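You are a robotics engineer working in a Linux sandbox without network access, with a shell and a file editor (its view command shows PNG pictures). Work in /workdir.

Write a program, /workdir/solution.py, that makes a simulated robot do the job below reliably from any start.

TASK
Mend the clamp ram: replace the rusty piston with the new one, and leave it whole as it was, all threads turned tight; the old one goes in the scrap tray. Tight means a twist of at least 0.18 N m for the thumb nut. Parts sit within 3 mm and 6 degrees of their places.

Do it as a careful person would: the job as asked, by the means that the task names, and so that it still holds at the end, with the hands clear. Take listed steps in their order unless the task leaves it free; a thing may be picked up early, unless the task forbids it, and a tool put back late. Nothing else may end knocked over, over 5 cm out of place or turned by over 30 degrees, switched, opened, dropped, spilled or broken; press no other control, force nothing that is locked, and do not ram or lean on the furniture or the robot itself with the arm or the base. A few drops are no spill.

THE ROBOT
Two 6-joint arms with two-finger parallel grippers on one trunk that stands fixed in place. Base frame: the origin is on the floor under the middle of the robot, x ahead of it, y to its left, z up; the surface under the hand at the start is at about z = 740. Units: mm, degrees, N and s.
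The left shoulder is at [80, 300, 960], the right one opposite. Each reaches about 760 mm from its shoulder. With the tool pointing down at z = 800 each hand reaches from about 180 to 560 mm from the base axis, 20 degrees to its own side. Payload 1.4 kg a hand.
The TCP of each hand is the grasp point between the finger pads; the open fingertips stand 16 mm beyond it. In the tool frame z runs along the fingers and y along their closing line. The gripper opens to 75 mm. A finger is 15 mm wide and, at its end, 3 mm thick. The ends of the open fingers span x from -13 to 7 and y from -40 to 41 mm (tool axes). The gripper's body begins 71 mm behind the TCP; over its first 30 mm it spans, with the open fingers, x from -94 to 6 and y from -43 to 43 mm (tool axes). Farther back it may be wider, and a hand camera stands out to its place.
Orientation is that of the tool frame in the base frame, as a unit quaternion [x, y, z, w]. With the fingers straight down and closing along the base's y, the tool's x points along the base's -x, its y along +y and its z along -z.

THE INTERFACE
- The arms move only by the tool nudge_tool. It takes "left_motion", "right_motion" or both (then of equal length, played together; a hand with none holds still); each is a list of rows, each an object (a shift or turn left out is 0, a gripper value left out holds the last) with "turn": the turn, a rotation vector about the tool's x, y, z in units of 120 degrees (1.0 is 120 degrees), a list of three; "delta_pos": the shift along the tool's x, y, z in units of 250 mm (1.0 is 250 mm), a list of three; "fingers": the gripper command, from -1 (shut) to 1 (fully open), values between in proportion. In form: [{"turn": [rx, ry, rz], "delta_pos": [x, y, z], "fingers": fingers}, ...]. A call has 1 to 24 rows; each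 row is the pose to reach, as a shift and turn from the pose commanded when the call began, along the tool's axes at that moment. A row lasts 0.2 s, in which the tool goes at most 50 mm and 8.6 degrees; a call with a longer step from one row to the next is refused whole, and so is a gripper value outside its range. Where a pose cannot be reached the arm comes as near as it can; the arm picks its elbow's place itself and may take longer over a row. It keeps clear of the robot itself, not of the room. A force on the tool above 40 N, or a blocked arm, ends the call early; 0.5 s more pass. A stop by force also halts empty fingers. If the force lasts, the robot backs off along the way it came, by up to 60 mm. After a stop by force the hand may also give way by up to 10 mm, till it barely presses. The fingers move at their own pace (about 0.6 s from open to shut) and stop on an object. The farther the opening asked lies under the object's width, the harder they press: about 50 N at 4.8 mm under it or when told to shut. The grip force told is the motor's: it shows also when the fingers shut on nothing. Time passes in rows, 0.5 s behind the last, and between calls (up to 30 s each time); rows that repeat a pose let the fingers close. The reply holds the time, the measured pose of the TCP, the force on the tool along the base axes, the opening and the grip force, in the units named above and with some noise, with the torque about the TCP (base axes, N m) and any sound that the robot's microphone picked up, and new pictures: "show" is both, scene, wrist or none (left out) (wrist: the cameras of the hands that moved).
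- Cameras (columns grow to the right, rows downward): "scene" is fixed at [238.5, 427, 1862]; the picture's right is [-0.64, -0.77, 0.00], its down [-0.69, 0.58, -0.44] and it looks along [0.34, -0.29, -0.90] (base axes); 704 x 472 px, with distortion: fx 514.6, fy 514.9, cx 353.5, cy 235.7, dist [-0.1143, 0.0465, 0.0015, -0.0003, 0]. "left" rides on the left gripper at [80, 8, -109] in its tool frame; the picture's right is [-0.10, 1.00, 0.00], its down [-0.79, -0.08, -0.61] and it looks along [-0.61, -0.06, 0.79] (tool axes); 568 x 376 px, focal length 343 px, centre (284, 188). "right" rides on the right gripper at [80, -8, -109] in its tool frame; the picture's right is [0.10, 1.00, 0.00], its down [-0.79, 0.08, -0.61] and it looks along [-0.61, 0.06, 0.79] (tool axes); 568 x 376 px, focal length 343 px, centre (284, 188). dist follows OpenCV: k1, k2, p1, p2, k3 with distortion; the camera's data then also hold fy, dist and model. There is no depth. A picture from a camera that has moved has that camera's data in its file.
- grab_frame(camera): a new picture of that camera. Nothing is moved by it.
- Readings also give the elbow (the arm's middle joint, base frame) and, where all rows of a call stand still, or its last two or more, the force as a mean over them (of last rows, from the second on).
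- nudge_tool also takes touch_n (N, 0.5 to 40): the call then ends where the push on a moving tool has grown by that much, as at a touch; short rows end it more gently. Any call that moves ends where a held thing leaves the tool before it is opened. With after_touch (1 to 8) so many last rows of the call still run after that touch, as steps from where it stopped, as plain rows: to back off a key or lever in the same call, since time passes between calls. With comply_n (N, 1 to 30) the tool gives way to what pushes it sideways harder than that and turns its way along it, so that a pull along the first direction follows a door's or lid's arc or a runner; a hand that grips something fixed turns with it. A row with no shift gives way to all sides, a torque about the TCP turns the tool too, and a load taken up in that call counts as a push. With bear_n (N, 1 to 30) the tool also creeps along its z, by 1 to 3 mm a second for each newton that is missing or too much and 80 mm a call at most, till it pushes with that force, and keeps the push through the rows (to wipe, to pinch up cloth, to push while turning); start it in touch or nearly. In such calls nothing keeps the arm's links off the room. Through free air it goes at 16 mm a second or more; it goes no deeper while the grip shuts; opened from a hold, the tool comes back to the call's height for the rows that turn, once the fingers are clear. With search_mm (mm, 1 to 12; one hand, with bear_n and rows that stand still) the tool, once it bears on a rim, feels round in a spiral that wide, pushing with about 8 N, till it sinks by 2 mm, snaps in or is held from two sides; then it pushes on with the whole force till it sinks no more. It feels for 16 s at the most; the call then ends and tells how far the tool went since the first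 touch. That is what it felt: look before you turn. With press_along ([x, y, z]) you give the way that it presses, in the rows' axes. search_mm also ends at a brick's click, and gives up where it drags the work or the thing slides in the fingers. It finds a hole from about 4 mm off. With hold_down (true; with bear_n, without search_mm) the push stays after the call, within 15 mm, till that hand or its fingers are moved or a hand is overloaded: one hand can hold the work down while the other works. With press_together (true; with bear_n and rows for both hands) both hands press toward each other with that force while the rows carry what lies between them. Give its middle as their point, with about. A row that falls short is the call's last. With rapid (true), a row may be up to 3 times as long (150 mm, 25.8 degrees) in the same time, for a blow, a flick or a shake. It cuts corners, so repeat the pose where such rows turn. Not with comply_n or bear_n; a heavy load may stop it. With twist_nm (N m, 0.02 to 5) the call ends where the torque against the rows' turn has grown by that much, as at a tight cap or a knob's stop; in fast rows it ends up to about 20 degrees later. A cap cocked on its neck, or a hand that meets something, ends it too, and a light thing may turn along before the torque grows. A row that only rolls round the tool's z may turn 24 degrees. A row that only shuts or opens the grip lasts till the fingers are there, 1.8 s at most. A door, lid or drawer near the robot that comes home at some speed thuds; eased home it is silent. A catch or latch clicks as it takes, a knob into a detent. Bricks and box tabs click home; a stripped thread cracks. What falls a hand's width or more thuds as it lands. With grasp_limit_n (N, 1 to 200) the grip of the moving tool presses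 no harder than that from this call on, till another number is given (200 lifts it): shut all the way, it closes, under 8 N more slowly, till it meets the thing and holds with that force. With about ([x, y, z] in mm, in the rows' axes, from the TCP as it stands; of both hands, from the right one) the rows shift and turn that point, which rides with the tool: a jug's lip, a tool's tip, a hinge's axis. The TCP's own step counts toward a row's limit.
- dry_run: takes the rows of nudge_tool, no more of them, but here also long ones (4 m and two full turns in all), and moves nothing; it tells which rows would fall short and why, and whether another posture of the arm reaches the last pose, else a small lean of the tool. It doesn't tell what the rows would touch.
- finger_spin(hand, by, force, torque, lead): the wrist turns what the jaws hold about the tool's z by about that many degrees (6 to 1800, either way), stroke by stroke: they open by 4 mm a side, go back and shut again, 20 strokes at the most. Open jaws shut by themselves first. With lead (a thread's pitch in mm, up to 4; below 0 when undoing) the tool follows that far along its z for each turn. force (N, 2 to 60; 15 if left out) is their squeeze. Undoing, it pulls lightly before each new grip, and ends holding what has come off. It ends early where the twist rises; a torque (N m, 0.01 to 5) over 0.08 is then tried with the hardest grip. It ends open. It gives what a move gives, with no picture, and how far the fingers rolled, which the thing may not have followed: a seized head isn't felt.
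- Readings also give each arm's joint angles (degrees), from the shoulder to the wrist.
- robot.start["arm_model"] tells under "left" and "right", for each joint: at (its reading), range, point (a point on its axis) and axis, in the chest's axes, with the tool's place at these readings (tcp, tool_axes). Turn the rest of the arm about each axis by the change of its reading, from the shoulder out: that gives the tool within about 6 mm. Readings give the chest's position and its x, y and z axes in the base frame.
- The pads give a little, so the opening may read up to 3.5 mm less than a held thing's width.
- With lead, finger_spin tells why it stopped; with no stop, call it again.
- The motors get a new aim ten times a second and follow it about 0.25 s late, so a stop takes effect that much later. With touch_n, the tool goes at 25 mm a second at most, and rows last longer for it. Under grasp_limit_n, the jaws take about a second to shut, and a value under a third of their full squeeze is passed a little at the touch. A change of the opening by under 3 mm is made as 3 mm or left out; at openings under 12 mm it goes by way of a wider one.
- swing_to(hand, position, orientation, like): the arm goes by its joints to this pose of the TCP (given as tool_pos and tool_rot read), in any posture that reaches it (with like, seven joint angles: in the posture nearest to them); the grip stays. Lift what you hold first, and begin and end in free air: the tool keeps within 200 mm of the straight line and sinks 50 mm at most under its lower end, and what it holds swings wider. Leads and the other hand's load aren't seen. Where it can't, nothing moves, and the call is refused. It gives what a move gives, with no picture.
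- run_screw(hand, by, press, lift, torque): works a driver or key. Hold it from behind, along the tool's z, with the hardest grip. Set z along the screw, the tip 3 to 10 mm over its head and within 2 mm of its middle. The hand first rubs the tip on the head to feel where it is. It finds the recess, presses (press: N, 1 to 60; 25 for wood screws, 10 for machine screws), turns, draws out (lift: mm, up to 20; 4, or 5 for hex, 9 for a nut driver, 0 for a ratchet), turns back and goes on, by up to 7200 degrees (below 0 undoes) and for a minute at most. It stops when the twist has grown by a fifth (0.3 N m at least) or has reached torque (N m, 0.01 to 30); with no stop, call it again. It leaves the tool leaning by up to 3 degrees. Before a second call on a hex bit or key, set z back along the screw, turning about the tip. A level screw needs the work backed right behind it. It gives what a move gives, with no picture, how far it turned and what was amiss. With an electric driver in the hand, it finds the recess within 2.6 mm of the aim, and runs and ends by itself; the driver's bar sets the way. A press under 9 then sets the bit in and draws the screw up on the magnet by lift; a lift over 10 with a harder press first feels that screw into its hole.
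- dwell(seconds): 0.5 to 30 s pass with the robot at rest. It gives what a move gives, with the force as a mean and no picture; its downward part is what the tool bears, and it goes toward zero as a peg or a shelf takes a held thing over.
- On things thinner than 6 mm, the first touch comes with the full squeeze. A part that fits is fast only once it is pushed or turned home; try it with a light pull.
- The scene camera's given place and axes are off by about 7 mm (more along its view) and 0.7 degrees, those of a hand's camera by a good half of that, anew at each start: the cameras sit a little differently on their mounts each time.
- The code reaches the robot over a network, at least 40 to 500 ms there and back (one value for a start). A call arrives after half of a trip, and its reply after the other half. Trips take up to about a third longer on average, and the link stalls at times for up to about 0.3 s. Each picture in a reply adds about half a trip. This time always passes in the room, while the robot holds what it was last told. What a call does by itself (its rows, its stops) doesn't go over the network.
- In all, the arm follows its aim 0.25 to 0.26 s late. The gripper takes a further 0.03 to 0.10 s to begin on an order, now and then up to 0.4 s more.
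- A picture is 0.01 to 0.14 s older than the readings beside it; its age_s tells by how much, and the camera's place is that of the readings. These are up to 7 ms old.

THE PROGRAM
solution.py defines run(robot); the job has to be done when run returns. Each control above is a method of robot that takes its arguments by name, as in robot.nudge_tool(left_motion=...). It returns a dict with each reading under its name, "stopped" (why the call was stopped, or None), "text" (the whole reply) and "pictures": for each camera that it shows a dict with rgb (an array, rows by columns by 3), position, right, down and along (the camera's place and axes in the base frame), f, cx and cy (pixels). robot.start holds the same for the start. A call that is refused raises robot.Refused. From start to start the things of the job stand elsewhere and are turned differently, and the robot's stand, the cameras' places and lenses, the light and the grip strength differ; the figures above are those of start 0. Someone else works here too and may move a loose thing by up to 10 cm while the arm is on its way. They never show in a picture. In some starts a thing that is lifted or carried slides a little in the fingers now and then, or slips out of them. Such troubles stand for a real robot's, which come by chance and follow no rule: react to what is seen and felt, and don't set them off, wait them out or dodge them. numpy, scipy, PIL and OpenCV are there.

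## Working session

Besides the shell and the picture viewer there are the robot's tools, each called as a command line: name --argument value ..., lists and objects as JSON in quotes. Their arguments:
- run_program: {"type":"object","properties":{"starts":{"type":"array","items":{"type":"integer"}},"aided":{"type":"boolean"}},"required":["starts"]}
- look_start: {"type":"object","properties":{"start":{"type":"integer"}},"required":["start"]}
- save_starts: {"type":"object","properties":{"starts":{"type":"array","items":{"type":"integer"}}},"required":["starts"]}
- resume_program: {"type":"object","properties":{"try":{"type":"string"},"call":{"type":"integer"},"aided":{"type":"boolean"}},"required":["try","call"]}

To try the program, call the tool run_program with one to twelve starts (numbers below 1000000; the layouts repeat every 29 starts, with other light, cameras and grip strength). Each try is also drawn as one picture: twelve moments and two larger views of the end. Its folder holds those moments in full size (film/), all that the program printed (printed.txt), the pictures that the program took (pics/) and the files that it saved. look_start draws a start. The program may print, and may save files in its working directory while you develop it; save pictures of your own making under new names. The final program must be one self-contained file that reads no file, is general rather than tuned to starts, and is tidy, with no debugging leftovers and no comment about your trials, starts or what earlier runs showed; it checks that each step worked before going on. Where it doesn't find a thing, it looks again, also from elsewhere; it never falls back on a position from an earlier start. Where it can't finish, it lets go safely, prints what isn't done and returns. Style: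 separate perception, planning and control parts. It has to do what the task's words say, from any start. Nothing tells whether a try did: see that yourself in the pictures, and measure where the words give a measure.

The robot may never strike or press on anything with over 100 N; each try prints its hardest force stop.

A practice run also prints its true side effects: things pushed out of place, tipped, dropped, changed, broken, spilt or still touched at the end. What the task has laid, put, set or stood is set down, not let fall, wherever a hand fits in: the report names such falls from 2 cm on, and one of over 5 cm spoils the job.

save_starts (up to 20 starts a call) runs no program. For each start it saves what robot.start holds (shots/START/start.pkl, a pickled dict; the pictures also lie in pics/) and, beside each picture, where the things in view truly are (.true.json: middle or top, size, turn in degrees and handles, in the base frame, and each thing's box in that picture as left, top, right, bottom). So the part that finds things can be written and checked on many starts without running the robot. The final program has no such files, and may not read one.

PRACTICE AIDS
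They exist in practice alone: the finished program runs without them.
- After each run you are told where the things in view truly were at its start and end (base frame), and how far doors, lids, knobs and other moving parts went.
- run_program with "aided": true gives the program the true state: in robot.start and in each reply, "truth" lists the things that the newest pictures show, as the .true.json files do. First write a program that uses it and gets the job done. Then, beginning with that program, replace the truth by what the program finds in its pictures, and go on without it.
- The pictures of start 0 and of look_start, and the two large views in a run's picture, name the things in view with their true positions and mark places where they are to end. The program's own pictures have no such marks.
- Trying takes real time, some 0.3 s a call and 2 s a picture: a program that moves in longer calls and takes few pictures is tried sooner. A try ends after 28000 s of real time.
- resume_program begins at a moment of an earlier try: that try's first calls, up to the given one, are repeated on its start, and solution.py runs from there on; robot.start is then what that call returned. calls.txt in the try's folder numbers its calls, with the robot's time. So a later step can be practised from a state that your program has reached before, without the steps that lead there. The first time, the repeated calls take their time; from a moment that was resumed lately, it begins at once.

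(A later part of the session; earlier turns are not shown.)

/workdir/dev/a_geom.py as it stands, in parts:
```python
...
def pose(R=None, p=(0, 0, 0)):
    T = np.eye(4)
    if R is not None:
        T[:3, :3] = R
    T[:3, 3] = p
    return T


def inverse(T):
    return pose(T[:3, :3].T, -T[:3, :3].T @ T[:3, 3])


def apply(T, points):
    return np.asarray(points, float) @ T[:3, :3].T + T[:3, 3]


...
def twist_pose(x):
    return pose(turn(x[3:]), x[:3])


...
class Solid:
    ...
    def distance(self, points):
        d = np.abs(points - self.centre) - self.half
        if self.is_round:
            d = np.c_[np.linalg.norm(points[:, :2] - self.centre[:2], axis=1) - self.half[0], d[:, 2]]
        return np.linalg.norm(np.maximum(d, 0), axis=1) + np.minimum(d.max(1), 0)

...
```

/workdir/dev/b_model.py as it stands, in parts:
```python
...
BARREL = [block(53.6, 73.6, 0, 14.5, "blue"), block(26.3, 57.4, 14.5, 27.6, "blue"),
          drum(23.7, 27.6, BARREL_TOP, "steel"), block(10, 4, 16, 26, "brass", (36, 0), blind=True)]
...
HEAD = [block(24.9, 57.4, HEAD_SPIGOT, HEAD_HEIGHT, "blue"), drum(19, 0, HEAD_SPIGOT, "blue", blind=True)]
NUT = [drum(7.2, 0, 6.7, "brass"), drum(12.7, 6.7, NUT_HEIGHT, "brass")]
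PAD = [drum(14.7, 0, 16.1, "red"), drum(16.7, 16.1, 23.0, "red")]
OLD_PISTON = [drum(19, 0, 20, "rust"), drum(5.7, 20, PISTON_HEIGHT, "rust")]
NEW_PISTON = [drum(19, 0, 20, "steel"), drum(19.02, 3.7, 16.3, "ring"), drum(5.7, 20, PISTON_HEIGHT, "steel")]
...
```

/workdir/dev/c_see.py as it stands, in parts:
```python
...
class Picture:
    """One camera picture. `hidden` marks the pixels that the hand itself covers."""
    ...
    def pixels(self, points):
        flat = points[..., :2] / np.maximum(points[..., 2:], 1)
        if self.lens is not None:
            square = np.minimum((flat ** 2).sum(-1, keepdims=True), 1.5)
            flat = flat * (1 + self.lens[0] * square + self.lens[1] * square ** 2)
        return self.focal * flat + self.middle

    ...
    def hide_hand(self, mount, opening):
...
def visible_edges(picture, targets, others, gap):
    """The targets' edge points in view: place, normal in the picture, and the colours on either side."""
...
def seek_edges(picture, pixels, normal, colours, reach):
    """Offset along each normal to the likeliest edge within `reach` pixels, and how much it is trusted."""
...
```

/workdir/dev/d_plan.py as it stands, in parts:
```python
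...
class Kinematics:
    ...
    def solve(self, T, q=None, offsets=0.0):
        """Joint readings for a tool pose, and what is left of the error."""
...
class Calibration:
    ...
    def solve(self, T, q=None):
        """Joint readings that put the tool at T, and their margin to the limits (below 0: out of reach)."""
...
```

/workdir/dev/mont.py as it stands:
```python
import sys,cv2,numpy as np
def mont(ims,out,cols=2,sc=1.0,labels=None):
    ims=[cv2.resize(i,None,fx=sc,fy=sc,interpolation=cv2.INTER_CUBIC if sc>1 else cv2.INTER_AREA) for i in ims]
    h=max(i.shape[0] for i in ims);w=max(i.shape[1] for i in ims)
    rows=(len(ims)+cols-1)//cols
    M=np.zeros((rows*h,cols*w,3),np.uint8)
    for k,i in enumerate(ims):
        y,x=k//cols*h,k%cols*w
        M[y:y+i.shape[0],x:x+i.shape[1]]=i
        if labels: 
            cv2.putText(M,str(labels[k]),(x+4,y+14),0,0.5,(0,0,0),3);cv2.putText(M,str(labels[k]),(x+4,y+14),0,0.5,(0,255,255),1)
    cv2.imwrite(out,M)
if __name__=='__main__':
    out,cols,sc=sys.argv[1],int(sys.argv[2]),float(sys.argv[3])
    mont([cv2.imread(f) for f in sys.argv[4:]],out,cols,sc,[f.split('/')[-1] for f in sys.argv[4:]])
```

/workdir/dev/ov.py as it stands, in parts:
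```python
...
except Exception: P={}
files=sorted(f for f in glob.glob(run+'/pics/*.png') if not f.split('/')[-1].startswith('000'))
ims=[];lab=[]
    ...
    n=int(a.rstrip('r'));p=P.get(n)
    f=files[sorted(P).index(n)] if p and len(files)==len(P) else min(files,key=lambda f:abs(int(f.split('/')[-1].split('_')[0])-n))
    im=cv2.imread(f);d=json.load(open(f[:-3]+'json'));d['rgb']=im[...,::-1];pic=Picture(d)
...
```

run_program --starts '[12]' --aided true

```text
start 12: the program crashed; ended at 368 s after 167 calls; force stops 0; side effects: none; picture: runs/013_start12/film.png
truly, at the start (base frame, mm): new piston middle [537.0, 231.0, 816.0], turned 134.0 degrees; ram head middle [385.0, 110.0, 852.0], turned -90.0 degrees; rubber pad middle [385.0, 110.0, 908.0], turned -90.0 degrees; thumb nut middle [385.0, 155.0, 871.0], turned -90.0 degrees; thumb nut middle [385.0, 65.0, 871.0], turned -90.0 degrees; ram scrap top [435.0, -190.0, 756.0], turned -90.0 degrees; scrap tray middle [435.0, -190.0, 767.0], turned -90.0 degrees; ram barrel middle [385.0, 110.0, 815.0], turned -90.0 degrees; ram kit board middle [455.0, 110.0, 752.0], turned -90.0 degrees; ram leaflet middle [746.0, 418.0, 873.0], turned -93.0 degrees
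truly, at the end (base frame, mm): new piston middle [537.0, 231.0, 816.0], turned 134.0 degrees; ram head middle [392.0, 418.0, 762.0], turned 15.0 degrees; rubber pad middle [377.0, 259.0, 764.0], turned -60.0 degrees; rusty piston middle [430.0, -190.0, 820.0], turned -118.0 degrees; ram scrap top [435.0, -190.0, 756.0], turned -90.0 degrees; ram kit board middle [455.0, 110.0, 752.0], turned -90.0 degrees; ram barrel middle [385.0, 110.0, 815.0], turned -90.0 degrees; ram leaflet middle [746.0, 418.0, 873.0], turned -93.0 degrees; scrap tray middle [435.0, -190.0, 767.0], turned -90.0 degrees
  p [ -3.7  -3.2 142.6] F [-1.3 -0.1  0.2] Tz 0.02 w 33.6 0.0  
[155] 345.1 r nudge 2  0 p [ -3.8  -4.4 142.8] F [-4.2 -5.3  0.3] Tz 0.0 w 11.3 57.1  
[156] 348.9 r nudge 16   p [ -5.5  -6.7 221.5] F [ -8.3 -11.2  -6.6] Tz 0.01 w 11.3 56.2  
[157]   fit ram 0.76 65 [1.66 2.   1.86 0.26 0.4  0.55]
[157]   fit rusty piston 0.82 148 [0.75 0.11 0.72 0.37 0.4  0.93]
   hold change [ 0.78  1.03  2.27  2.34 -2.15 -0.  ]
      true rusty piston [ -1.  -4. 172.] -88.0 1 mine [ -4.4  -6.4 175.1] -45.04 1.82
[158] 354.7 r nudge 24   p [  51.  -299.5  153.9] F [ 1.1 -0.3  0.1] Tz 0.02 w 11.3 57.1  
[159]   fit ram 0.1 1 [3.3  3.61 3.42 0.66 0.94 0.82]
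[159]   fit rusty piston 0.77 138 [0.77 0.14 0.81 0.37 0.51 0.93]
   hold change [-0.7  -0.19  0.61  0.14 -0.4   0.01]
      true rusty piston [  51. -299.  100.] -118.0 4 mine [  49.6 -300.6  108.5] -74.97 0.22
[160] 356.7 r nudge 6   p [  51.3 -299.7  123.4] F [-2.5 -2.2  1.4] Tz 0.04 w 11.3 57.0  
[161] 358.1 r nudge 9 {'touch_n': 4}  p [  51.4 -300.1  123.5] F [0.8 0.5 0.5] Tz -0.0 w 11.3 57.2 stopped in row 4 (right hand): the force on the tool changed by as much as was asked; the  
rest 9.7
[162] 359.3 r nudge 2  33.4 p [  51.4 -299.8  123.5] F [-0.9 -0.5  0.1] Tz 0.02 w 33.4 0.0  
[163] 361.5 r nudge 8   p [  53.6 -301.4  182.7] F [ 0.3  0.6 -2.2] Tz -0.07 w 33.4 0.2  
[164]   fit ram 0.11 2 [3.26 3.59 3.52 0.63 0.9  0.81]
[164]   fit rusty piston 0.93 92 [2.08 0.81 1.2  0.36 0.83 1.  ]
      true rusty piston [  45. -300.   68.] -118.0 0 mine [  44.7 -303.8   77.5] -75.04 0.0
CHECKPOINT scrap call 164
[165] 364.4 r nudge 9   p [ -68.1 -477.   265.3] F [ 1.3  0.1 -0.8] Tz -0.03 w 33.4 0.2  
PICK new piston left 45.0 0.0
[166] 367.8 l nudge 13  33.4 p [160.  121.9 164.4] F [-13.3   0.8  -4.4] Tz -0.06 w 32.9 0.0  
[167]   fit ram 0.0 0 [4. 4. 4. 1. 1. 1.]
[167]   fit new piston 0.4 87 [0.52 0.65 2.24 0.52 0.51 1.  ]
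Traceback (most recent call last):
  File "solution.py", line 1127, in run
    try: exp(robot)
         ~~~^^^^^^^
  File "solution.py", line 1140, in exp
    A=J.bring(S.new);dbg_checkpoint('new',J)
  File "solution.py", line 1030, in bring
    arm = self.pick(part, part.seat, part.guided)
  File "solution.py", line 987, in pick
    raise Setback("not there")
<run_path>.Setback: not there
```

```bash
cd /workdir/runs/013*; wc printed.txt; head -90 printed.txt | cut -c1-170
```

```text
  279  4209 20550 printed.txt
[1] 2.3 l nudge 8   p [310.9 370.1 256.5] F [6.1 0.3 2.9] Tz -0.04 w 75.0 0.1  
[2] 4.5 r nudge 8   p [ 309.7 -371.1  256.9] F [ 2.9 -0.8 -0.1] Tz 0.04 w 75.0 0.1  
ram [392.  96. 752.] 0.0 tray [  52. -300.    0.]
[4] 7.9 l nudge 10   p [-104.3   64.3  247.1] F [ 1.1 -0.9  2.7] Tz -0.02 w 75.0 0.0  
[5]   fit ram 0.68 483 [0.46 0.39 0.3  0.08 0.09 0.11]
   sight left [ 6.13 -8.33 -0.27  1.48  1.9   1.45]
[6] 10.8 l nudge 8   p [-70.   -7.2 234.1] F [-5.1  4.5 -3.7] Tz -0.07 w 75.0 0.0  
[7]   fit ram 0.63 397 [0.46 0.29 0.34 0.09 0.11 0.11]
   sight left [ 1.27 -0.36  0.36  0.04 -0.08 -0.01]
[8] 15.0 l nudge 14   p [-27.7  63.1 229. ] F [ 0.8 -1.4  0.4] Tz 0.03 w 75.0 0.0  
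[9]   fit ram 0.72 419 [0.25 0.28 0.28 0.07 0.09 0.09]
   sight left [-0.72 -2.3   0.53  0.06  0.07 -0.27]
[10] 19.1 l nudge 15   p [-58.9 231.5 238.3] F [ 0.4 -0.3  0.8] Tz -0.04 w 75.0 0.1  
[11]   fit ram 0.75 361 [0.67 0.74 0.47 0.14 0.1  0.15]
   sight left [ 2.31 -0.44  2.59 -0.54 -0.7  -0.11]
cand 0.14 [ 60. -29.   0.]
[11]   fit new piston 0.0 0 [ 9.36 11.87  3.    1.    1.    1.  ]
[12] 21.5 l nudge 7   p [  6.1  95.3 237.7] F [-2.8  1.  -1. ] Tz -0.04 w 75.0 0.0  
[13]   fit ram 0.75 384 [0.29 0.25 0.29 0.07 0.08 0.1 ]
   sight left [ 0.61  0.92 -0.34  0.   -0.07  0.21]
cand 0.79 [  60. -107.    0.]
[13]   fit new piston 0.12 15 [2.51 3.78 2.87 0.93 0.83 1.  ]
cand 0.4 [141. 121.   0.]
[13]   fit new piston 0.73 160 [1.35 0.23 1.98 0.15 0.53 1.  ]
      true new piston [152. 121.  64.] 134.0 0 mine [142.9 121.3  60.8] -0.0 0.0
PICK rubber pad left -30.0 0.0
[14] 24.1 l nudge 5  55.4 p [ -1.2  -0.1 210.4] F [-7.3  5.5 -2.4] Tz -0.06 w 55.0 0.0  
[15]   fit ram 0.68 280 [0.21 0.18 0.29 0.1  0.08 0.1 ]
   sight left [ 0.16  0.32 -0.8  -0.24 -0.17  0.02]
[16] 26.4 l nudge 6   p [ -2.5   1.5 170.3] F [ 3.1 -1.2  1.7] Tz 0.0 w 55.0 0.1  
[17]   fit ram 0.66 295 [0.13 0.11 0.19 0.08 0.07 0.08]
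   sight left [ 0.3  -0.4  -0.06  0.14  0.1   0.06]
[18] 28.6 l nudge 2  0 p [ -2.6   1.1 170. ] F [-1.3  0.4  0.7] Tz 0.03 w 32.4 56.9  
[19] 30.8 l nudge 8   p [ -2.3   1.5 199.9] F [-3.6  2.6 -3.1] Tz -0.02 w 32.4 57.0  
[20]   fit ram 0.73 277 [0.19 0.2  0.28 0.1  0.08 0.09]
   sight left [-0.53 -0.86 -1.1  -0.29 -0.17 -0.35]
[20]   fit rubber pad 0.82 72 [0.3  0.11 0.43 0.48 0.39 1.  ]
   hold change [-0.47  0.24  0.91 -0.29 -0.47  0.  ]
      true rubber pad [  0.  -1. 186.] -90.0 0 mine [ -1.3  -0.2 185.3] -120.38 1.1
[21] 34.8 l nudge 14   p [-10.4 150.9  67.2] F [0.3 0.3 1.9] Tz 0.0 w 32.4 57.2  
[22]   fit ram 0.59 201 [0.27 0.21 0.2  0.14 0.12 0.13]
   sight left [-0.33  0.94  0.93 -0.19 -0.13  0.21]
[22]   fit rubber pad 0.8 70 [0.25 0.1  0.37 0.44 0.33 1.  ]
   hold change [ 0.27  0.05 -0.24  0.05 -0.24  0.  ]
      true rubber pad [ -8. 151.  54.] -60.0 0 mine [ -8.9 151.9  54.4] -89.81 0.69
[23] 37.1 l nudge 7   p [-13.1 150.5  32.1] F [-1.7  0.6  1.3] Tz -0.02 w 32.4 56.9  
[24] 38.8 l nudge 8 {'touch_n': 4}  p [-11.  150.8  27.5] F [ 1.1  0.1 -0.6] Tz -0.02 w 32.4 57.1 stopped in row 6 (left hand): the force on the tool changed by as much a
rest 2.32
[25] 40.0 l nudge 2  55.4 p [-11.1 150.6  27.6] F [ 0.3  1.  -0.1] Tz -0.05 w 55.4 0.1  
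[26] 42.1 l nudge 7   p [ -8.6 150.5  69.8] F [ 0.9 -0.4 -1.5] Tz -0.01 w 55.4 0.1  
[27]   fit ram 0.58 180 [0.32 0.29 0.21 0.17 0.14 0.15]
   sight left [ 0.87 -1.47 -1.06  0.44 -0.14  0.04]
[27]   fit rubber pad 0.86 96 [0.26 0.19 0.5  0.53 0.39 1.  ]
      true rubber pad [ -8. 150.  12.] -60.0 0 mine [ -8.4 150.   13.6] -89.77 0.0
CHECKPOINT pad call 27
[28] 49.6 l nudge 24  36.4 p [  5.9  64.3 167.4] F [ 3.3 -0.9  0.2] Tz 0.05 w 36.6 0.1  
[29] 50.8 l nudge 3  36.4 p [  4.8  47.9 168.9] F [-0.2  0.1 -0.3] Tz 0.0 w 36.6 0.2  
[30]   fit ram 0.66 348 [0.18 0.16 0.22 0.07 0.07 0.08]
   sight left [ 0.95  1.24 -0.49  0.01  0.04  0.15]
[31] 53.3 l nudge 7   p [  0.7  49.1 132.9] F [-0.2  0.1  1.2] Tz 0.01 w 36.6 0.0  
[32]   fit ram 0.62 349 [0.14 0.15 0.19 0.06 0.06 0.07]
   sight left [ 0.06  0.49  1.65  0.05 -0.21 -0.07]
[33] 54.5 l nudge 1   p [  1.7  49.1 131.4] F [-0.6 -0.1  1.3] Tz -0.03 w 36.6 0.0  
[34] 55.6 l nudge 1   p [  2.1  48.6 131. ] F [ 4.9 -1.3  1.8] Tz 0.05 w 36.3 0.1  
[35] 59.0 l nudge 14 {'rapid': True} 0 p [ -0.5  42.8 131.5] F [-5.7  5.3 -0. ] Tz -0.07 w 23.7 56.9  
[36] 62.5 l nudge 13 {'rapid': True} 36.4 p [  2.9  47.2 132.8] F [-5.7  1.4 -0.8] Tz 0.03 w 36.8 0.0  
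[37] 65.9 l nudge 14 {'rapid': True} 0 p [  0.1  44.3 133.2] F [-4.2  3.4 -0.1] Tz -0.05 w 23.7 56.8  
[38] 69.3 l nudge 13 {'rapid': True} 36.4 p [  2.8  47.9 133.4] F [-6.5  1.4 -0.3] Tz 0.07 w 36.8 0.1  
[39] 72.7 l nudge 14 {'rapid': True} 0 p [ -0.3  44.  134.3] F [-4.1  2.7 -0.2] Tz -0.04 w 23.7 56.3  
[40] 76.1 l nudge 13 {'rapid': True} 36.4 p [  1.1  48.5 133. ] F [-6.3  3.  -0.5] Tz 0.06 w 36.8 0.1  
[41] 79.6 l nudge 14 {'rapid': True} 0 p [  0.1  44.4 134. ] F [-3.6  3.3 -0. ] Tz -0.07 w 23.7 57.2  
[42] 83.0 l nudge 13 {'rapid': True} 36.4 p [  4.   47.7 133.9] F [-5.9  0.7 -0.8] Tz 0.03 w 36.6 0.1  
[43] 86.4 l nudge 14 {'rapid': True} 0 p [ -0.1  44.1 134.5] F [-4.3  2.  -0.1] Tz -0.06 w 23.7 56.8  
[44] 90.2 l nudge 13 {'rapid': True} 36.4 p [  2.1  48.5 134. ] F [-3.6  0.8 -1.2] Tz 0.05 w 36.6 0.0  
[45] 93.6 l nudge 14 {'rapid': True} 0 p [ -0.1  43.9 134.5] F [-2.2  3.7  0.3] Tz -0.07 w 23.7 56.5  
[46] 97.4 l nudge 13 {'rapid': True} 36.4 p [  1.9  47.5 136.2] F [-2.7  0.9 -0.5] Tz 0.06 w 36.8 0.1  
[47] 100.8 l nudge 14 {'rapid': True} 0 p [  0.2  44.6 137. ] F [ 0.3  1.1 -0.2] Tz -0.04 w 23.7 56.9  
[48] 104.3 l nudge 13 {'rapid': True} 36.4 p [  4.1  49.4 133.8] F [-5.3  1.5 -0.3] Tz 0.03 w 36.8 0.1  
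[49] 107.7 l nudge 14 {'rapid': True} 0 p [ -0.5  42.8 134.9] F [-4.   3.4 -0. ] Tz -0.03 w 23.7 56.9  
[50] 111.1 l nudge 13 {'rapid': True} 36.4 p [  2.3  48.  137.6] F [-5.1  1.7 -1.4] Tz 0.06 w 36.8 0.0  
[51] 114.5 l nudge 14 {'rapid': True} 0 p [  0.6  44.  138. ] F [-3.3  3.3 -0.5] Tz 0.03 w 23.5 57.5  
[52] 118.0 l nudge 13 {'rapid': True} 36.4 p [  2.4  47.  137. ] F [-4.   1.5 -0.9] Tz 0.05 w 36.6 0.1  
[53] 121.4 l nudge 14 {'rapid': True} 0 p [  0.3  44.8 137.9] F [-2.3  2.9 -0. ] Tz -0.04 w 23.5 56.9  
[54] 125.0 l nudge 13 {'rapid': True} 36.4 p [  3.   49.6 136.3] F [-3.8  0.4 -1.2] Tz 0.05 w 36.6 0.1  
[55] 128.4 l nudge 14 {'rapid': True} 0 p [ -0.1  43.  137.8] F [-2.9  2.8 -0.1] Tz -0.05 w 23.7 56.6  
[56] 131.9 l nudge 13 {'rapid': True} 36.4 p [  3.1  47.1 138.7] F [-1.1 -1.2 -0.5] Tz 0.02 w 36.8 0.0  
[57] 135.3 l nudge 14 {'rapid': True} 0 p [ -0.   43.8 138.7] F [-4.5  3.9 -0.4] Tz -0.04 w 23.5 56.8  
[58] 138.7 l nudge 13 {'rapid': True} 36.4 p [  2.4  48.4 137.4] F [-3.6 -0.1 -0.2] Tz -0.0 w 36.6 0.0  
[59]   fit ram 0.6 351 [0.15 0.15 0.22 0.06 0.06 0.07]
   sight left [ 0.07 -2.03 -0.82 -0.11  0.35 -0.64]
```

```bash
cd /workdir/runs/013*; sed -n '91,255p' printed.txt | grep -v rapid | cut -c1-130; cd ../../dev;  python3 ov.py 013 0.8 3 - 13 154 157 159 164 167
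```

```text
      true left thumb nut [  0.  45. 125.] -84.0 0 mine [  0.   45.  119.5] 0.0 0.0
[60] 140.9 l nudge 6   p [  3.5  47.9 165.2] F [-2.6  0.2 -2.8] Tz -0.0 w 36.6 0.1  
PICK left thumb nut left 45.0 0.0
[61] 146.8 l nudge 24  47.4 p [-26.6  55.3 179.4] F [-5.8  2.8 -1.7] Tz -0.04 w 47.6 0.1  
[62] 149.0 l nudge 8  47.4 p [  0.5  41.5 178.6] F [ 0.6 -0.9  1.2] Tz 0.01 w 47.6 0.1  
[63]   fit ram 0.61 169 [0.24 0.14 0.33 0.13 0.1  0.15]
   sight left [-0.43 -1.46 -0.65  0.24  0.33 -0.19]
[64] 151.3 l nudge 6   p [ -7.2  44.1 139.2] F [-0.5 -1.3  0.6] Tz 0.02 w 47.6 0.0  
[65]   fit ram 0.54 172 [0.15 0.08 0.2  0.1  0.09 0.15]
   sight left [-0.12  0.11  0.94  0.43 -0.04  0.26]
[66] 152.6 l nudge 1   p [  0.5  44.3 139.6] F [-2.7  0.5 -0.6] Tz 0.02 w 47.6 0.0  
[67] 153.4 l nudge 1   p [ -0.7  43.6 138.7] F [ 5.2 -0.8  0. ] Tz -0.02 w 47.6 0.0  
[68] 154.7 l nudge 2  0 p [ -0.4  42.7 137.7] F [ 4.2 -1.8 -0.3] Tz -0.03 w 23.7 57.2  
[69] 156.9 l nudge 8   p [ -2.9  43.8 170.9] F [-1.7  0.9 -2.8] Tz 0.03 w 23.7 56.6  
[70]   fit ram 0.68 178 [0.21 0.13 0.35 0.14 0.1  0.17]
   sight left [ 0.4  -0.46 -1.35  0.14 -0.05  0.08]
[70]   fit left thumb nut 0.9 35 [0.69 0.19 0.93 0.85 0.93 1.  ]
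   hold change [ 0.74  0.65  1.75  0.39 -0.24  0.  ]
      true left thumb nut [ -2.  46. 159.] -88.0 1 mine [ -0.9  45.5 158.1] -44.72 0.26
[71] 160.9 l nudge 14   p [ 49.7 187.4  60.9] F [-0.5  0.5  0.4] Tz -0.06 w 23.7 57.5  
[72]   fit ram 0.67 30 [1.86 1.76 2.69 0.81 0.78 0.56]
[72]   fit left thumb nut 0.88 36 [0.52 0.18 0.72 0.89 0.95 1.  ]
   hold change [ 0.27  0.08 -0.12  0.18 -1.05  0.  ]
      true left thumb nut [ 51. 188.  50.] -118.0 1 mine [ 51.9 188.1  49.4] -75.18 1.26
[73] 162.9 l nudge 6   p [ 45.1 191.3  31.3] F [-2.4 -1.5  1.2] Tz 0.07 w 23.7 57.2  
[74] 164.5 l nudge 10 {'touch_n': 4}  p [ 44.6 189.9  23.1] F [-0.9  0.4  0.4] Tz -0.0 w 23.7 57.1 stopped in row 5 (left hand): t
rest 2.75
[75] 165.7 l nudge 2  47.4 p [ 44.4 190.4  23.3] F [-0.1 -1.1 -0. ] Tz 0.03 w 47.6 0.0  
[76] 167.6 l nudge 6   p [ 46.6 191.9  64.4] F [ 0.  -0.8 -2.1] Tz 0.01 w 47.6 0.2  
[77]   fit ram 0.67 32 [1.9  1.69 2.59 0.8  0.77 0.55]
[77]   fit left thumb nut 0.94 73 [0.52 0.26 0.86 0.84 0.77 1.  ]
      true left thumb nut [ 46. 189.   8.] -118.0 0 mine [ 45.6 191.6  10.1] -75.22 0.0
CHECKPOINT nut0 call 77
[78] 174.4 l nudge 24  36.4 p [ 26.2  42.7 203.9] F [ 4.  -0.8 -0.1] Tz 0.04 w 36.8 0.2  
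[79] 177.0 l nudge 10  36.4 p [  2.5 -40.8 166.9] F [-3.9  2.7 -1. ] Tz 0.08 w 36.8 0.1  
[80]   fit ram 0.64 154 [0.25 0.13 0.21 0.11 0.28 0.13]
   sight left [ 0.14  2.   -0.04 -0.09 -0.65 -0.33]
[81] 179.4 l nudge 7   p [  3.7 -42.  134.3] F [ 1.3 -0.3  2. ] Tz -0.01 w 36.8 0.0  
[82]   fit ram 0.62 196 [0.11 0.08 0.11 0.08 0.15 0.11]
   sight left [-0.21  0.67 -0.04  0.07 -0.25 -0.03]
[83] 180.6 l nudge 1   p [  3.  -41.9 131.4] F [-2.9  1.2 -0.6] Tz 0.03 w 36.8 0.0  
[108]   fit ram 0.49 143 [0.14 0.07 0.17 0.08 0.15 0.12]
   sight left [-1.44 -2.02  0.32  0.88 -0.78  0.05]
      true right thumb nut [  0. -45. 125.] -93.0 0 mine [  0.  -45.  119.5] 0.0 0.0
[109] 267.1 l nudge 5   p [  1.8 -44.1 164.8] F [-0.5 -0.6 -1.5] Tz 0.03 w 36.6 0.1  
PICK right thumb nut left -45.0 0.0
[110] 271.8 l nudge 19  47.4 p [ -0.5 -43.6 181.6] F [-2.3  2.2 -0.6] Tz -0.01 w 47.6 0.1  
[111]   fit ram 0.58 113 [0.31 0.2  0.44 0.16 0.17 0.24]
   sight left [ 1.8   1.55 -0.53 -1.    1.64  0.98]
[112] 274.2 l nudge 7   p [ -3.9 -42.3 134.5] F [-0.6  2.1  0.9] Tz -0.01 w 47.6 0.0  
[113]   fit ram 0.58 181 [0.12 0.07 0.2  0.12 0.07 0.11]
   sight left [-0.03  0.07 -0.6  -0.01 -0.41  0.17]
[114] 275.6 l nudge 1   p [ -1.4 -43.3 140. ] F [-2.8  2.3 -2.3] Tz 0.07 w 47.6 0.1  
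[115] 276.9 l nudge 2  0 p [ -1.3 -43.7 140.2] F [-0.9 -0.2  1.6] Tz 0.03 w 23.7 56.7  
[116] 279.1 l nudge 8   p [ -0.2 -44.4 171.7] F [-1.2  0.7 -1.6] Tz 0.02 w 23.7 57.1  
[117]   fit ram 0.63 123 [0.27 0.14 0.4  0.17 0.17 0.19]
   sight left [ 0.46 -0.52 -0.23  0.01  0.59  0.01]
[117]   fit right thumb nut 0.84 38 [0.61 0.2  0.87 0.86 0.94 1.  ]
   hold change [ 0.54 -0.58 -0.84 -0.68 -0.52  0.  ]
      true right thumb nut [  2. -46. 157.] -93.0 0 mine [  2.2 -46.9 156. ] -135.61 0.66
[118] 284.1 l nudge 20   p [-54. 210.  66.] F [-0.2  1.2  2.4] Tz -0.01 w 23.7 57.2  
[119]   fit ram 0.6 139 [0.74 1.08 1.22 0.42 0.3  0.29]
   sight left [-1.47 -1.49  0.66  0.03 -0.56  0.26]
[119]   fit right thumb nut 0.89 40 [0.47 0.16 0.71 0.87 0.88 1.  ]
   hold change [ 0.23 -0.01 -0.18  0.04 -0.62 -0.  ]
      true right thumb nut [-52. 209.  52.] -46.0 1 mine [-52.7 209.2  50.8] -89.56 1.12
[120] 286.6 l nudge 7   p [-55.4 208.5  33. ] F [-1.5 -0.6  1.3] Tz 0.01 w 23.7 56.9  
[121] 288.6 l nudge 9 {'touch_n': 4}  p [-51.2 209.8  23.6] F [-0.3 -0.7 -0. ] Tz -0.0 w 23.7 57.2 stopped in row 7 (left hand): t
rest -0.69
[122] 290.0 l nudge 2  47.4 p [-51.2 209.6  23.7] F [-0.3 -0.7  0.9] Tz -0.03 w 47.6 0.0  
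[123] 291.9 l nudge 6   p [-49.1 209.8  64. ] F [-0.4 -0.4 -3.1] Tz -0.03 w 47.6 0.0  
[124]   fit ram 0.64 129 [0.84 1.07 1.24 0.46 0.33 0.31]
   sight left [-0.36 -0.63 -0.86  0.21 -0.2   0.21]
[124]   fit right thumb nut 0.91 74 [0.53 0.24 0.84 0.85 0.75 1.  ]
      true right thumb nut [-48. 210.   8.] -47.0 0 mine [-48.7 209.5   8.1] -89.71 0.0
CHECKPOINT nut1 call 124
PICK ram head left -90.0 0.0
[125] 297.1 l nudge 21  71.8 p [  1.1   0.3 154.8] F [ 1.9 -2.2  0.7] Tz 0.05 w 71.8 0.1  
[126]   fit ram 0.87 202 [0.09 0.21 0.26 0.12 0.1  0.08]
   sight left [-0.43  0.15  0.32  0.35  0.37  0.25]
[127] 299.5 l nudge 7   p [ -1.3   2.1 113.6] F [-1.7  2.5  2.1] Tz 0.01 w 71.8 0.0  
[128]   fit ram 0.62 161 [0.04 0.07 0.15 0.14 0.11 0.07]
   sight left [-0.49  0.82  0.38  0.01  0.32  0.43]
[129] 300.8 l nudge 1   p [ -0.9   2.8 111.7] F [ 2.4 -0.8  0.9] Tz 0.02 w 71.8 0.0  
[130] 301.6 l nudge 1   p [  0.1   2.  113. ] F [-1.8  1.1 -0.8] Tz 0.03 w 71.8 0.0  
[131] 303.5 l nudge 2  0 p [  0.2   1.6 113.4] F [-3.5  3.6  0.4] Tz -0.03 w 49.9 57.0  
[132] 307.6 l nudge 17   p [  0.    2.5 191.1] F [-1.  -0.1 -4.9] Tz 0.01 w 49.9 57.0  
[133]   fit ram 0.62 13 [1.47 2.38 3.73 0.95 0.54 0.97]
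[133]   fit ram head 0.76 91 [0.09 0.07 0.18 0.47 0.15 0.09]
   hold change [-0.07  0.74  0.5   1.17  0.37  0.72]
      true ram head [  0.   0. 177.] -90.0 1 mine [  0.    1.1 179. ] 0.54 1.66
[134] 313.4 l nudge 24   p [  7.1 309.7 113.5] F [ 0.5  0.4 -0.2] Tz -0.01 w 49.9 56.6  
[135] 314.6 l nudge 3   p [  8.4 309.3  66.1] F [-0.8  0.2 -0.9] Tz -0.05 w 49.9 56.8  
[136]   fit ram 0.0 0 [4. 4. 4. 1. 1. 1.]
[136]   fit ram head 0.84 101 [0.08 0.06 0.16 0.44 0.14 0.08]
   hold change [-0.03 -0.    0.05 -0.04  0.01 -0.03]
      true ram head [ 10. 309.  54.] 15.0 1 mine [ 10.1 310.4  54.2] 105.42 0.74
[137] 316.8 l nudge 7   p [  6.1 306.8  30.2] F [-1.7 -1.  -0.8] Tz 0.01 w 49.9 57.3  
[138] 318.2 l nudge 9 {'touch_n': 4}  p [  6.3 307.5  25.3] F [-0.4 -0.2 -1.2] Tz -0.01 w 49.9 56.9 stopped in row 4 (left hand): 
rest 2.9
[139] 319.4 l nudge 2  71.8 p [  6.5 307.3  25.2] F [-1.6  0.2 -0.8] Tz -0.03 w 72.0 0.1  
[140] 321.4 l nudge 7   p [  9.6 307.6  70.8] F [-1.   0.4 -1.3] Tz -0.04 w 72.0 0.0  
[141]   fit ram 0.0 0 [4. 4. 4. 1. 1. 1.]
[141]   fit ram head 0.82 86 [0.52 0.24 0.43 0.67 0.63 0.13]
      true ram head [  7. 308.  10.] 15.0 0 mine [  8.6 308.5   9.9] 104.94 0.0
CHECKPOINT head call 141
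[142] 325.6 l nudge 9   p [-69.2 260.  261.6] F [3.2 2.1 1.7] Tz -0.05 w 72.0 0.1  
[143] 329.1 r nudge 14   p [-75.9 -92.1 244.3] F [-6.2 -7.7 -4.3] Tz -0.02 w 75.0 0.2  
[144]   fit ram 0.8 513 [0.47 0.5  0.4  0.11 0.1  0.12]
   sight right [  9.93 -16.4    1.84  -2.51  -0.84   1.61]
[145] 331.9 r nudge 8   p [ -4.  -95.4 218.7] F [-8.8 -8.1 -4.2] Tz -0.07 w 75.0 0.1  
[146]   fit ram 0.76 392 [0.28 0.46 0.34 0.12 0.08 0.1 ]
   sight right [ 0.41  0.19 -0.18  0.02 -0.08  0.61]
[147] 335.9 r nudge 14   p [-91.1 -27.5 210.9] F [ 0.7 -1.2 -0.6] Tz 0.07 w 75.0 0.0  
[148]   fit ram 0.68 476 [0.41 0.3  0.3  0.07 0.11 0.11]
   sight right [ 1.28 -0.21 -1.47  0.02  0.31 -0.35]
PICK rusty piston right 45.0 24.0
[149] 339.2 r nudge 8  33.4 p [ -4.5  -6.4 206. ] F [1.2 0.3 2.2] Tz -0.06 w 33.6 0.0  
[150]   fit ram 0.83 145 [0.74 0.66 0.69 0.13 0.21 0.26]
   sight right [-0.77  2.2  -1.89 -0.2   0.48  0.38]
[151] 341.9 r nudge 9   p [ -3.3  -1.9 139.3] F [0.8 1.4 2.6] Tz 0.01 w 33.6 0.2  
[152]   fit ram 0.74 272 [0.18 0.13 0.21 0.07 0.08 0.15]
   sight right [-2.32 -1.04  0.17  0.09 -0.27  0.02]
[153] 343.1 r nudge 1   p [ -3.3  -1.9 144.4] F [3.9 5.3 1. ] Tz -0.02 w 33.6 0.0  
[154] 343.9 r nudge 1   p [ -3.7  -3.2 142.6] F [-1.3 -0.1  0.2] Tz 0.02 w 33.6 0.0  
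[155] 345.1 r nudge 2  0 p [ -3.8  -4.4 142.8] F [-4.2 -5.3  0.3] Tz 0.0 w 11.3 57.1  
[156] 348.9 r nudge 16   p [ -5.5  -6.7 221.5] F [ -8.3 -11.2  -6.6] Tz 0.01 w 11.3 56.2  
[157]   fit ram 0.76 65 [1.66 2.   1.86 0.26 0.4  0.55]
[157]   fit rusty piston 0.82 148 [0.75 0.11 0.72 0.37 0.4  0.93]
   hold change [ 0.78  1.03  2.27  2.34 -2.15 -0.  ]
      true rusty piston [ -1.  -4. 172.] -88.0 1 mine [ -4.4  -6.4 175.1] -45.04 1.82
[158] 354.7 r nudge 24   p [  51.  -299.5  153.9] F [ 1.1 -0.3  0.1] Tz 0.02 w 11.3 57.1  
[159]   fit ram 0.1 1 [3.3  3.61 3.42 0.66 0.94 0.82]
[159]   fit rusty piston 0.77 138 [0.77 0.14 0.81 0.37 0.51 0.93]
   hold change [-0.7  -0.19  0.61  0.14 -0.4   0.01]
      true rusty piston [  51. -299.  100.] -118.0 4 mine [  49.6 -300.6  108.5] -74.97 0.22
[160] 356.7 r nudge 6   p [  51.3 -299.7  123.4] F [-2.5 -2.2  1.4] Tz 0.04 w 11.3 57.0  
[161] 358.1 r nudge 9 {'touch_n': 4}  p [  51.4 -300.1  123.5] F [0.8 0.5 0.5] Tz -0.0 w 11.3 57.2 stopped in row 4 (right hand): 
rest 9.7
[162] 359.3 r nudge 2  33.4 p [  51.4 -299.8  123.5] F [-0.9 -0.5  0.1] Tz 0.02 w 33.4 0.0  
[163] 361.5 r nudge 8   p [  53.6 -301.4  182.7] F [ 0.3  0.6 -2.2] Tz -0.07 w 33.4 0.2  
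```

View /tmp/a.png

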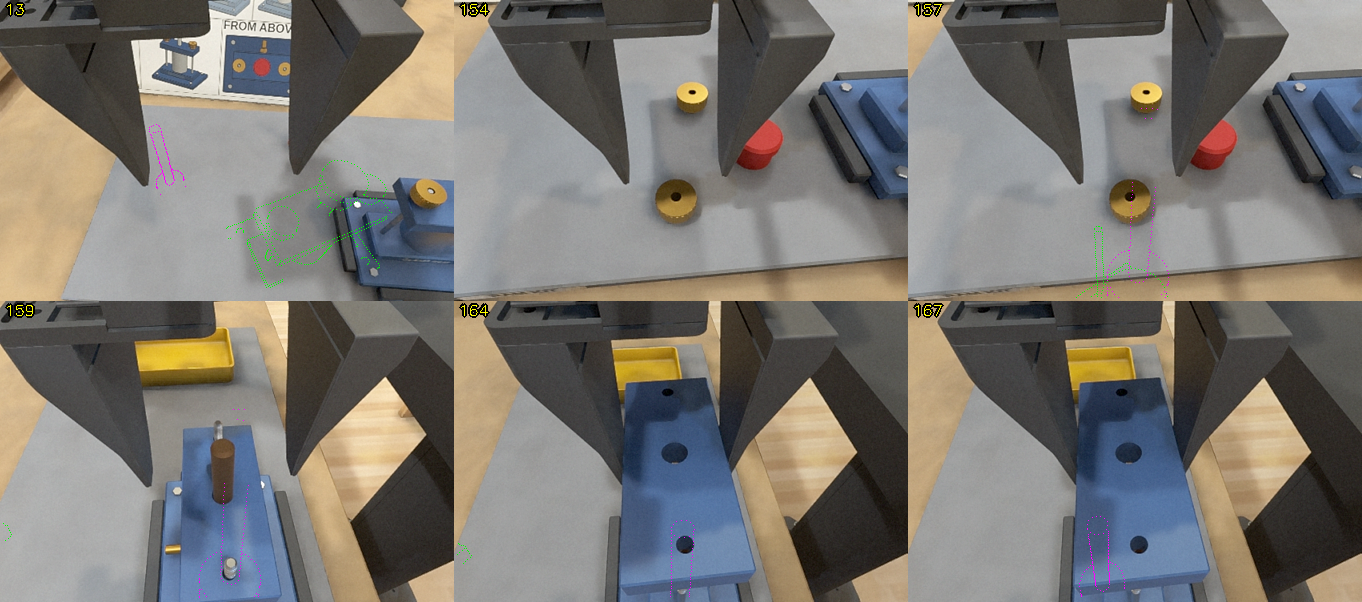

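```bash
cd /workdir/dev; python3 - <<'EOF'
s=open('ov.py').read()
s=s.replace("if not f.split('/')[-1].startswith('000'))","if not f.split('/')[-1].startswith('000') and 'scene' not in f)")
s=s.replace("f=files[sorted(P).index(n)] if p and len(files)==len(P) else min(files,key=lambda f:abs(int(f.split('/')[-1].split('_')[0])-n))","n=min(P,key=lambda k:abs(k-n));p=P[n];f=files[len(files)-len(P)+sorted(P).index(n)]")
open('ov.py','w').write(s)
EOF
python3 ov.py 013 1.0 3 - 13 152 157 159 164 167
```

```text
(no output)
```

View /tmp/a.png

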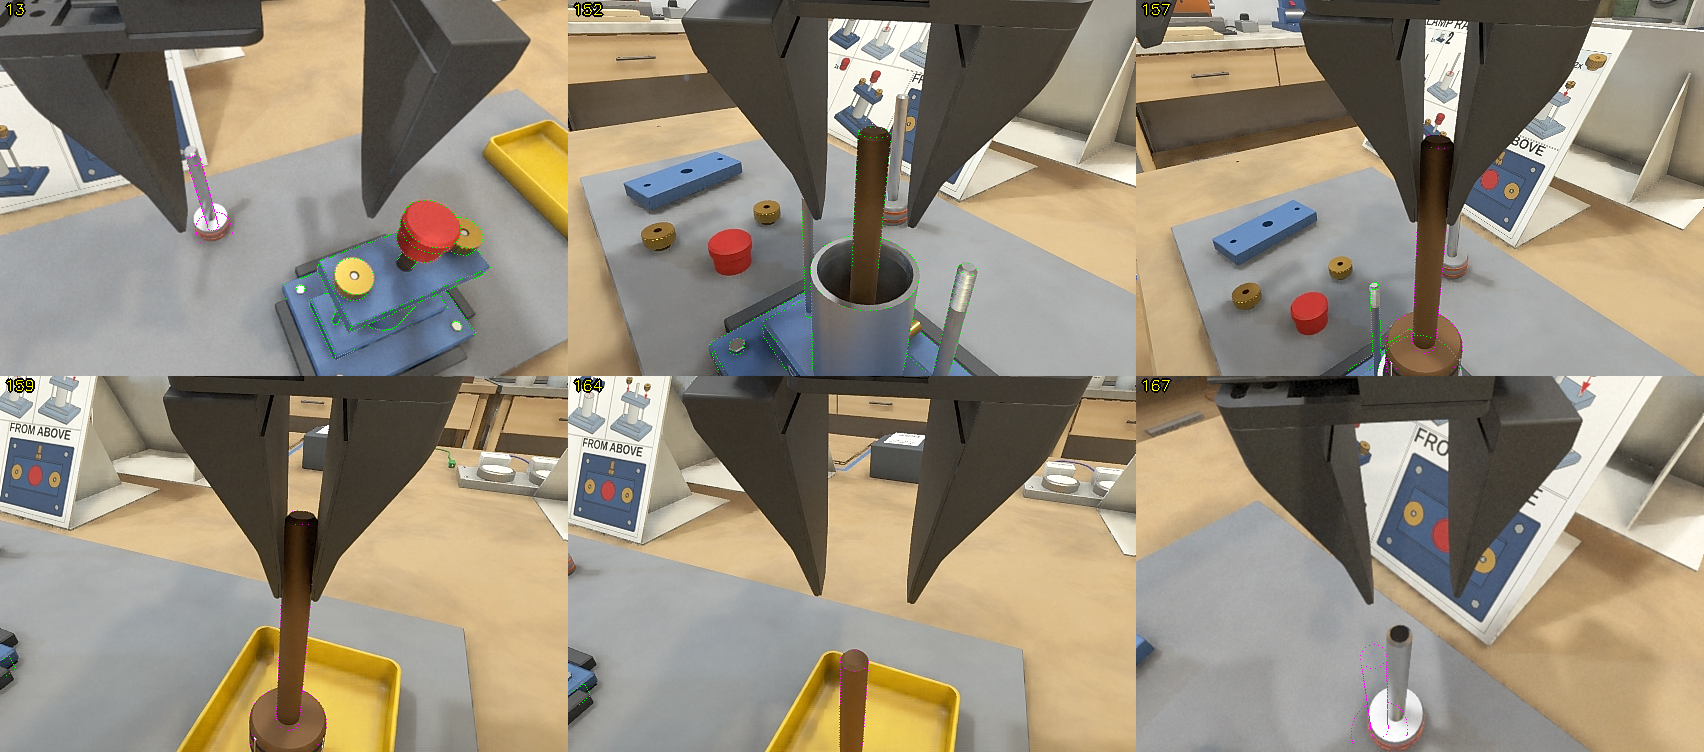

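```bash
cd /workdir/dev; cat > ba.py <<'EOF'
exec(open('a_geom.py').read()+open('b_model.py').read()+open('c_see.py').read())
import sys,pickle,glob,json
np.set_printoptions(suppress=True,linewidth=200,precision=2)
def load(run):
    run=glob.glob(f'../runs/{run}*')[0];P=pickle.load(open(run+'/pics.pkl','rb'))
    files=sorted(f for f in glob.glob(run+'/pics/*.png') if not f.split('/')[-1].startswith('000') and 'scene' not in f)
    out=[]
    for p,f in zip(P,files[len(files)-len(P):]):
        d=json.load(open(f[:-3]+'json'));d['rgb']=cv2.imread(f)[...,::-1].copy();pic=Picture(d);pic.hide_hand(p['mount'],p['opening']);p['pic']=pic;out.append(p)
    return out
KINDS={'barrel':BARREL,'head':HEAD,'nut':NUT,'pad':PAD,'old':OLD_PISTON,'new':NEW_PISTON}
def kind(so):
    c=so[0][3];n=len(so)
    return 'barrel' if n>8 else {'blue':'head','brass':'nut','red':'pad','rust':'old','steel':'new'}[c]
EOF
cat > ba1.py <<'EOF'
exec(open('ba.py').read())
P=[p for r in sys.argv[1:] for p in load(r)]
groups=[]
for p in P:
    for name,bodies,share,found in p['fits']:
        if share>0.52 and found>(120 if name=='ram' else 30) and not(name=='ram' and p['n'] in(59,108)):
            oth=[(KINDS[kind(so)],T) for n2,b2,s2,f2 in p['fits'] if n2!=name and s2>0.5 for so,T in b2]
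            groups.append([p,name,[(kind(so),T) for so,T in bodies],oth])
def key(k,i):
    if k=='barrel' and i>=9: i-=5
    if k=='barrel' and i==6: i=5
    return k,i
names=[];idx={}
for k,S in KINDS.items():
    for i,s in enumerate(S):
        if s.blind or key(k,i)!=(k,i): continue
        for d in (('r','bot','top') if s.is_round else ('hx','hy','bot','top')): idx[k,i,d]=len(names);names.append((k,i,d))
N=len(names)
def getv(k,i,d):
    s=KINDS[k][i];return {'r':s.half[0],'hx':s.half[0],'hy':s.half[1],'bot':s.centre[2]-s.half[2],'top':s.centre[2]+s.half[2]}[d]
v0=np.array([getv(*n) for n in names]);v=v0.copy()
def setall():
    for k,S in KINDS.items():
        for i,s in enumerate(S):
            if s.blind: continue
            g=lambda d:v[idx[key(k,i)+(d,)]]
            s.half[:2]=(g('r'),g('r')) if s.is_round else (g('hx'),g('hy'));s.half[2]=(g('top')-g('bot'))/2;s.centre[2]=(g('top')+g('bot'))/2
sig=np.ones(N)*1.0
for n in (('head',0,'hy'),('head',0,'top'),('old',1,'top'),('new',2,'top'),('old',0,'r'),('new',0,'r')): sig[idx[n]]=0.03
for it in range(5):
    H=np.diag(sig**-2);b=-(v-v0)*sig**-2;st=[];cnt=np.zeros(N);rr=[]
    for g in groups:
        p,name,bodies,oth=g;pic=p['pic'];tg=[(KINDS[k],T) for k,T in bodies]
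        pts,nr,col=visible_edges(pic,tg,oth,1.5);off,w=seek_edges(pic,pic.pixels(pts),nr,col,2)
        w=w/(1+(off/0.6)**2)**2;rr+=list(off[w>0.2])
        dep=pts[:,2:];G=np.c_[nr,-(nr*pts[:,:2]/dep).sum(1)]*pic.focal/dep
        o=bodies[0][1][:3,3];Jp=np.c_[G,np.radians(np.cross(pts-o,G))];Jd=np.zeros((len(pts),N));done=np.zeros(len(pts),bool)
        for k,T in bodies:
            L=apply(inverse(T),pts);Gl=G@T[:3,:3]
            for i,s in enumerate(KINDS[k]):
                if s.blind: continue
                d=L-s.centre;on=(np.abs(s.distance(L))<1e-3)&~done
                if s.is_round:
                    rad=np.hypot(d[:,0],d[:,1]);on&=np.abs(rad-s.half[0])<1e-3
                    Jd[on,idx[key(k,i)+('r',)]]=((Gl[:,:2]*d[:,:2]).sum(1)/(rad+1e-9))[on]
                else:
                    at=np.abs(np.abs(d)-s.half)<1e-3;on&=at.sum(1)>=2
                    for a,nm in((0,'hx'),(1,'hy')): m=on&at[:,a];Jd[m,idx[key(k,i)+(nm,)]]=(Gl[:,a]*np.sign(d[:,a]))[m]
                for sg,nm in((-1,'bot'),(1,'top')): m=on&(np.abs(d[:,2]-sg*s.half[2])<1e-3);Jd[m,idx[key(k,i)+(nm,)]]=Gl[m,2]
                done|=on
        cnt+=((Jd!=0)*w[:,None]).sum(0)
        A=Jp.T@(Jp*w[:,None])+np.diag([.02]*3+[.3]*3);B=Jp.T@(Jd*w[:,None]);c=Jp.T@(w*off);Ai=np.linalg.inv(A)
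        H+=Jd.T@(Jd*w[:,None])-B.T@Ai@B;b+=Jd.T@(w*off)-B.T@Ai@c;st.append((Ai,B,c,o))
    dv=np.linalg.solve(H,b);v+=dv;setall()
    for g,(Ai,B,c,o) in zip(groups,st):
        x=Ai@(c-B@dv);C=pose(p=o)@twist_pose(x)@pose(p=-o);g[2]=[(k,C@T) for k,T in g[2]]
    print(it,np.std(rr),len(rr))
sd=np.sqrt(np.diag(np.linalg.inv(H)))
for k in KINDS:
    print(k,'; '.join(f"{n[1]}{n[2]} {v0[i]:.1f}>{v[i]:.2f}({sd[i]:.2f})" for i,n in enumerate(names) if n[0]==k and cnt[i]>5))
EOF
time python3 ba1.py 013; python3 ov.py 013 5 3 240,30,350,150 152r 157r 159r; cp /tmp/a.png /tmp/b.png; python3 ov.py 013 4 3 190,-0,350,150 152r 167r
```

```text
0 0.26609706929843047 12848
1 0.24968142831426335 13125
2 0.2440517700492045 13293
3 0.24296884873388466 13473
4 0.24030495287466708 13550
barrel 0hx 53.6>53.28(0.05); 0hy 73.6>73.31(0.05); 0bot 0.0>0.23(0.26); 0top 14.5>14.75(0.15); 1hx 26.3>26.70(0.04); 1hy 57.4>57.12(0.05); 1bot 14.5>15.31(0.18); 1top 27.6>27.51(0.14); 2r 23.7>23.74(0.04); 2bot 27.6>29.49(0.45); 2top 96.0>95.94(0.13); 4r 2.8>2.84(0.02); 4top 127.0>127.11(0.16); 5r 4.1>3.99(0.04); 5top 18.0>17.98(0.17)
head 0hx 24.9>24.93(0.02); 0hy 57.4>57.40(0.02); 0bot 6.0>6.30(0.09); 0top 20.8>20.81(0.03)
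nut 1r 12.7>12.77(0.03); 1bot 6.7>6.96(0.12); 1top 17.4>17.70(0.07)
pad 0r 14.7>14.75(0.09); 0bot 0.0>-0.03(0.25); 1r 16.7>16.88(0.04); 1bot 16.1>16.38(0.26); 1top 23.0>23.09(0.11)
old 0r 19.0>19.01(0.03); 0top 20.0>20.91(0.63); 1r 5.7>5.88(0.02); 1top 128.0>127.99(0.03)
new 0r 19.0>19.00(0.03); 0top 20.0>20.00(0.93); 2r 5.7>5.65(0.12); 2top 128.0>128.00(0.03)
real	0m9.539s
user	0m16.536s
sys	0m0.167s
```

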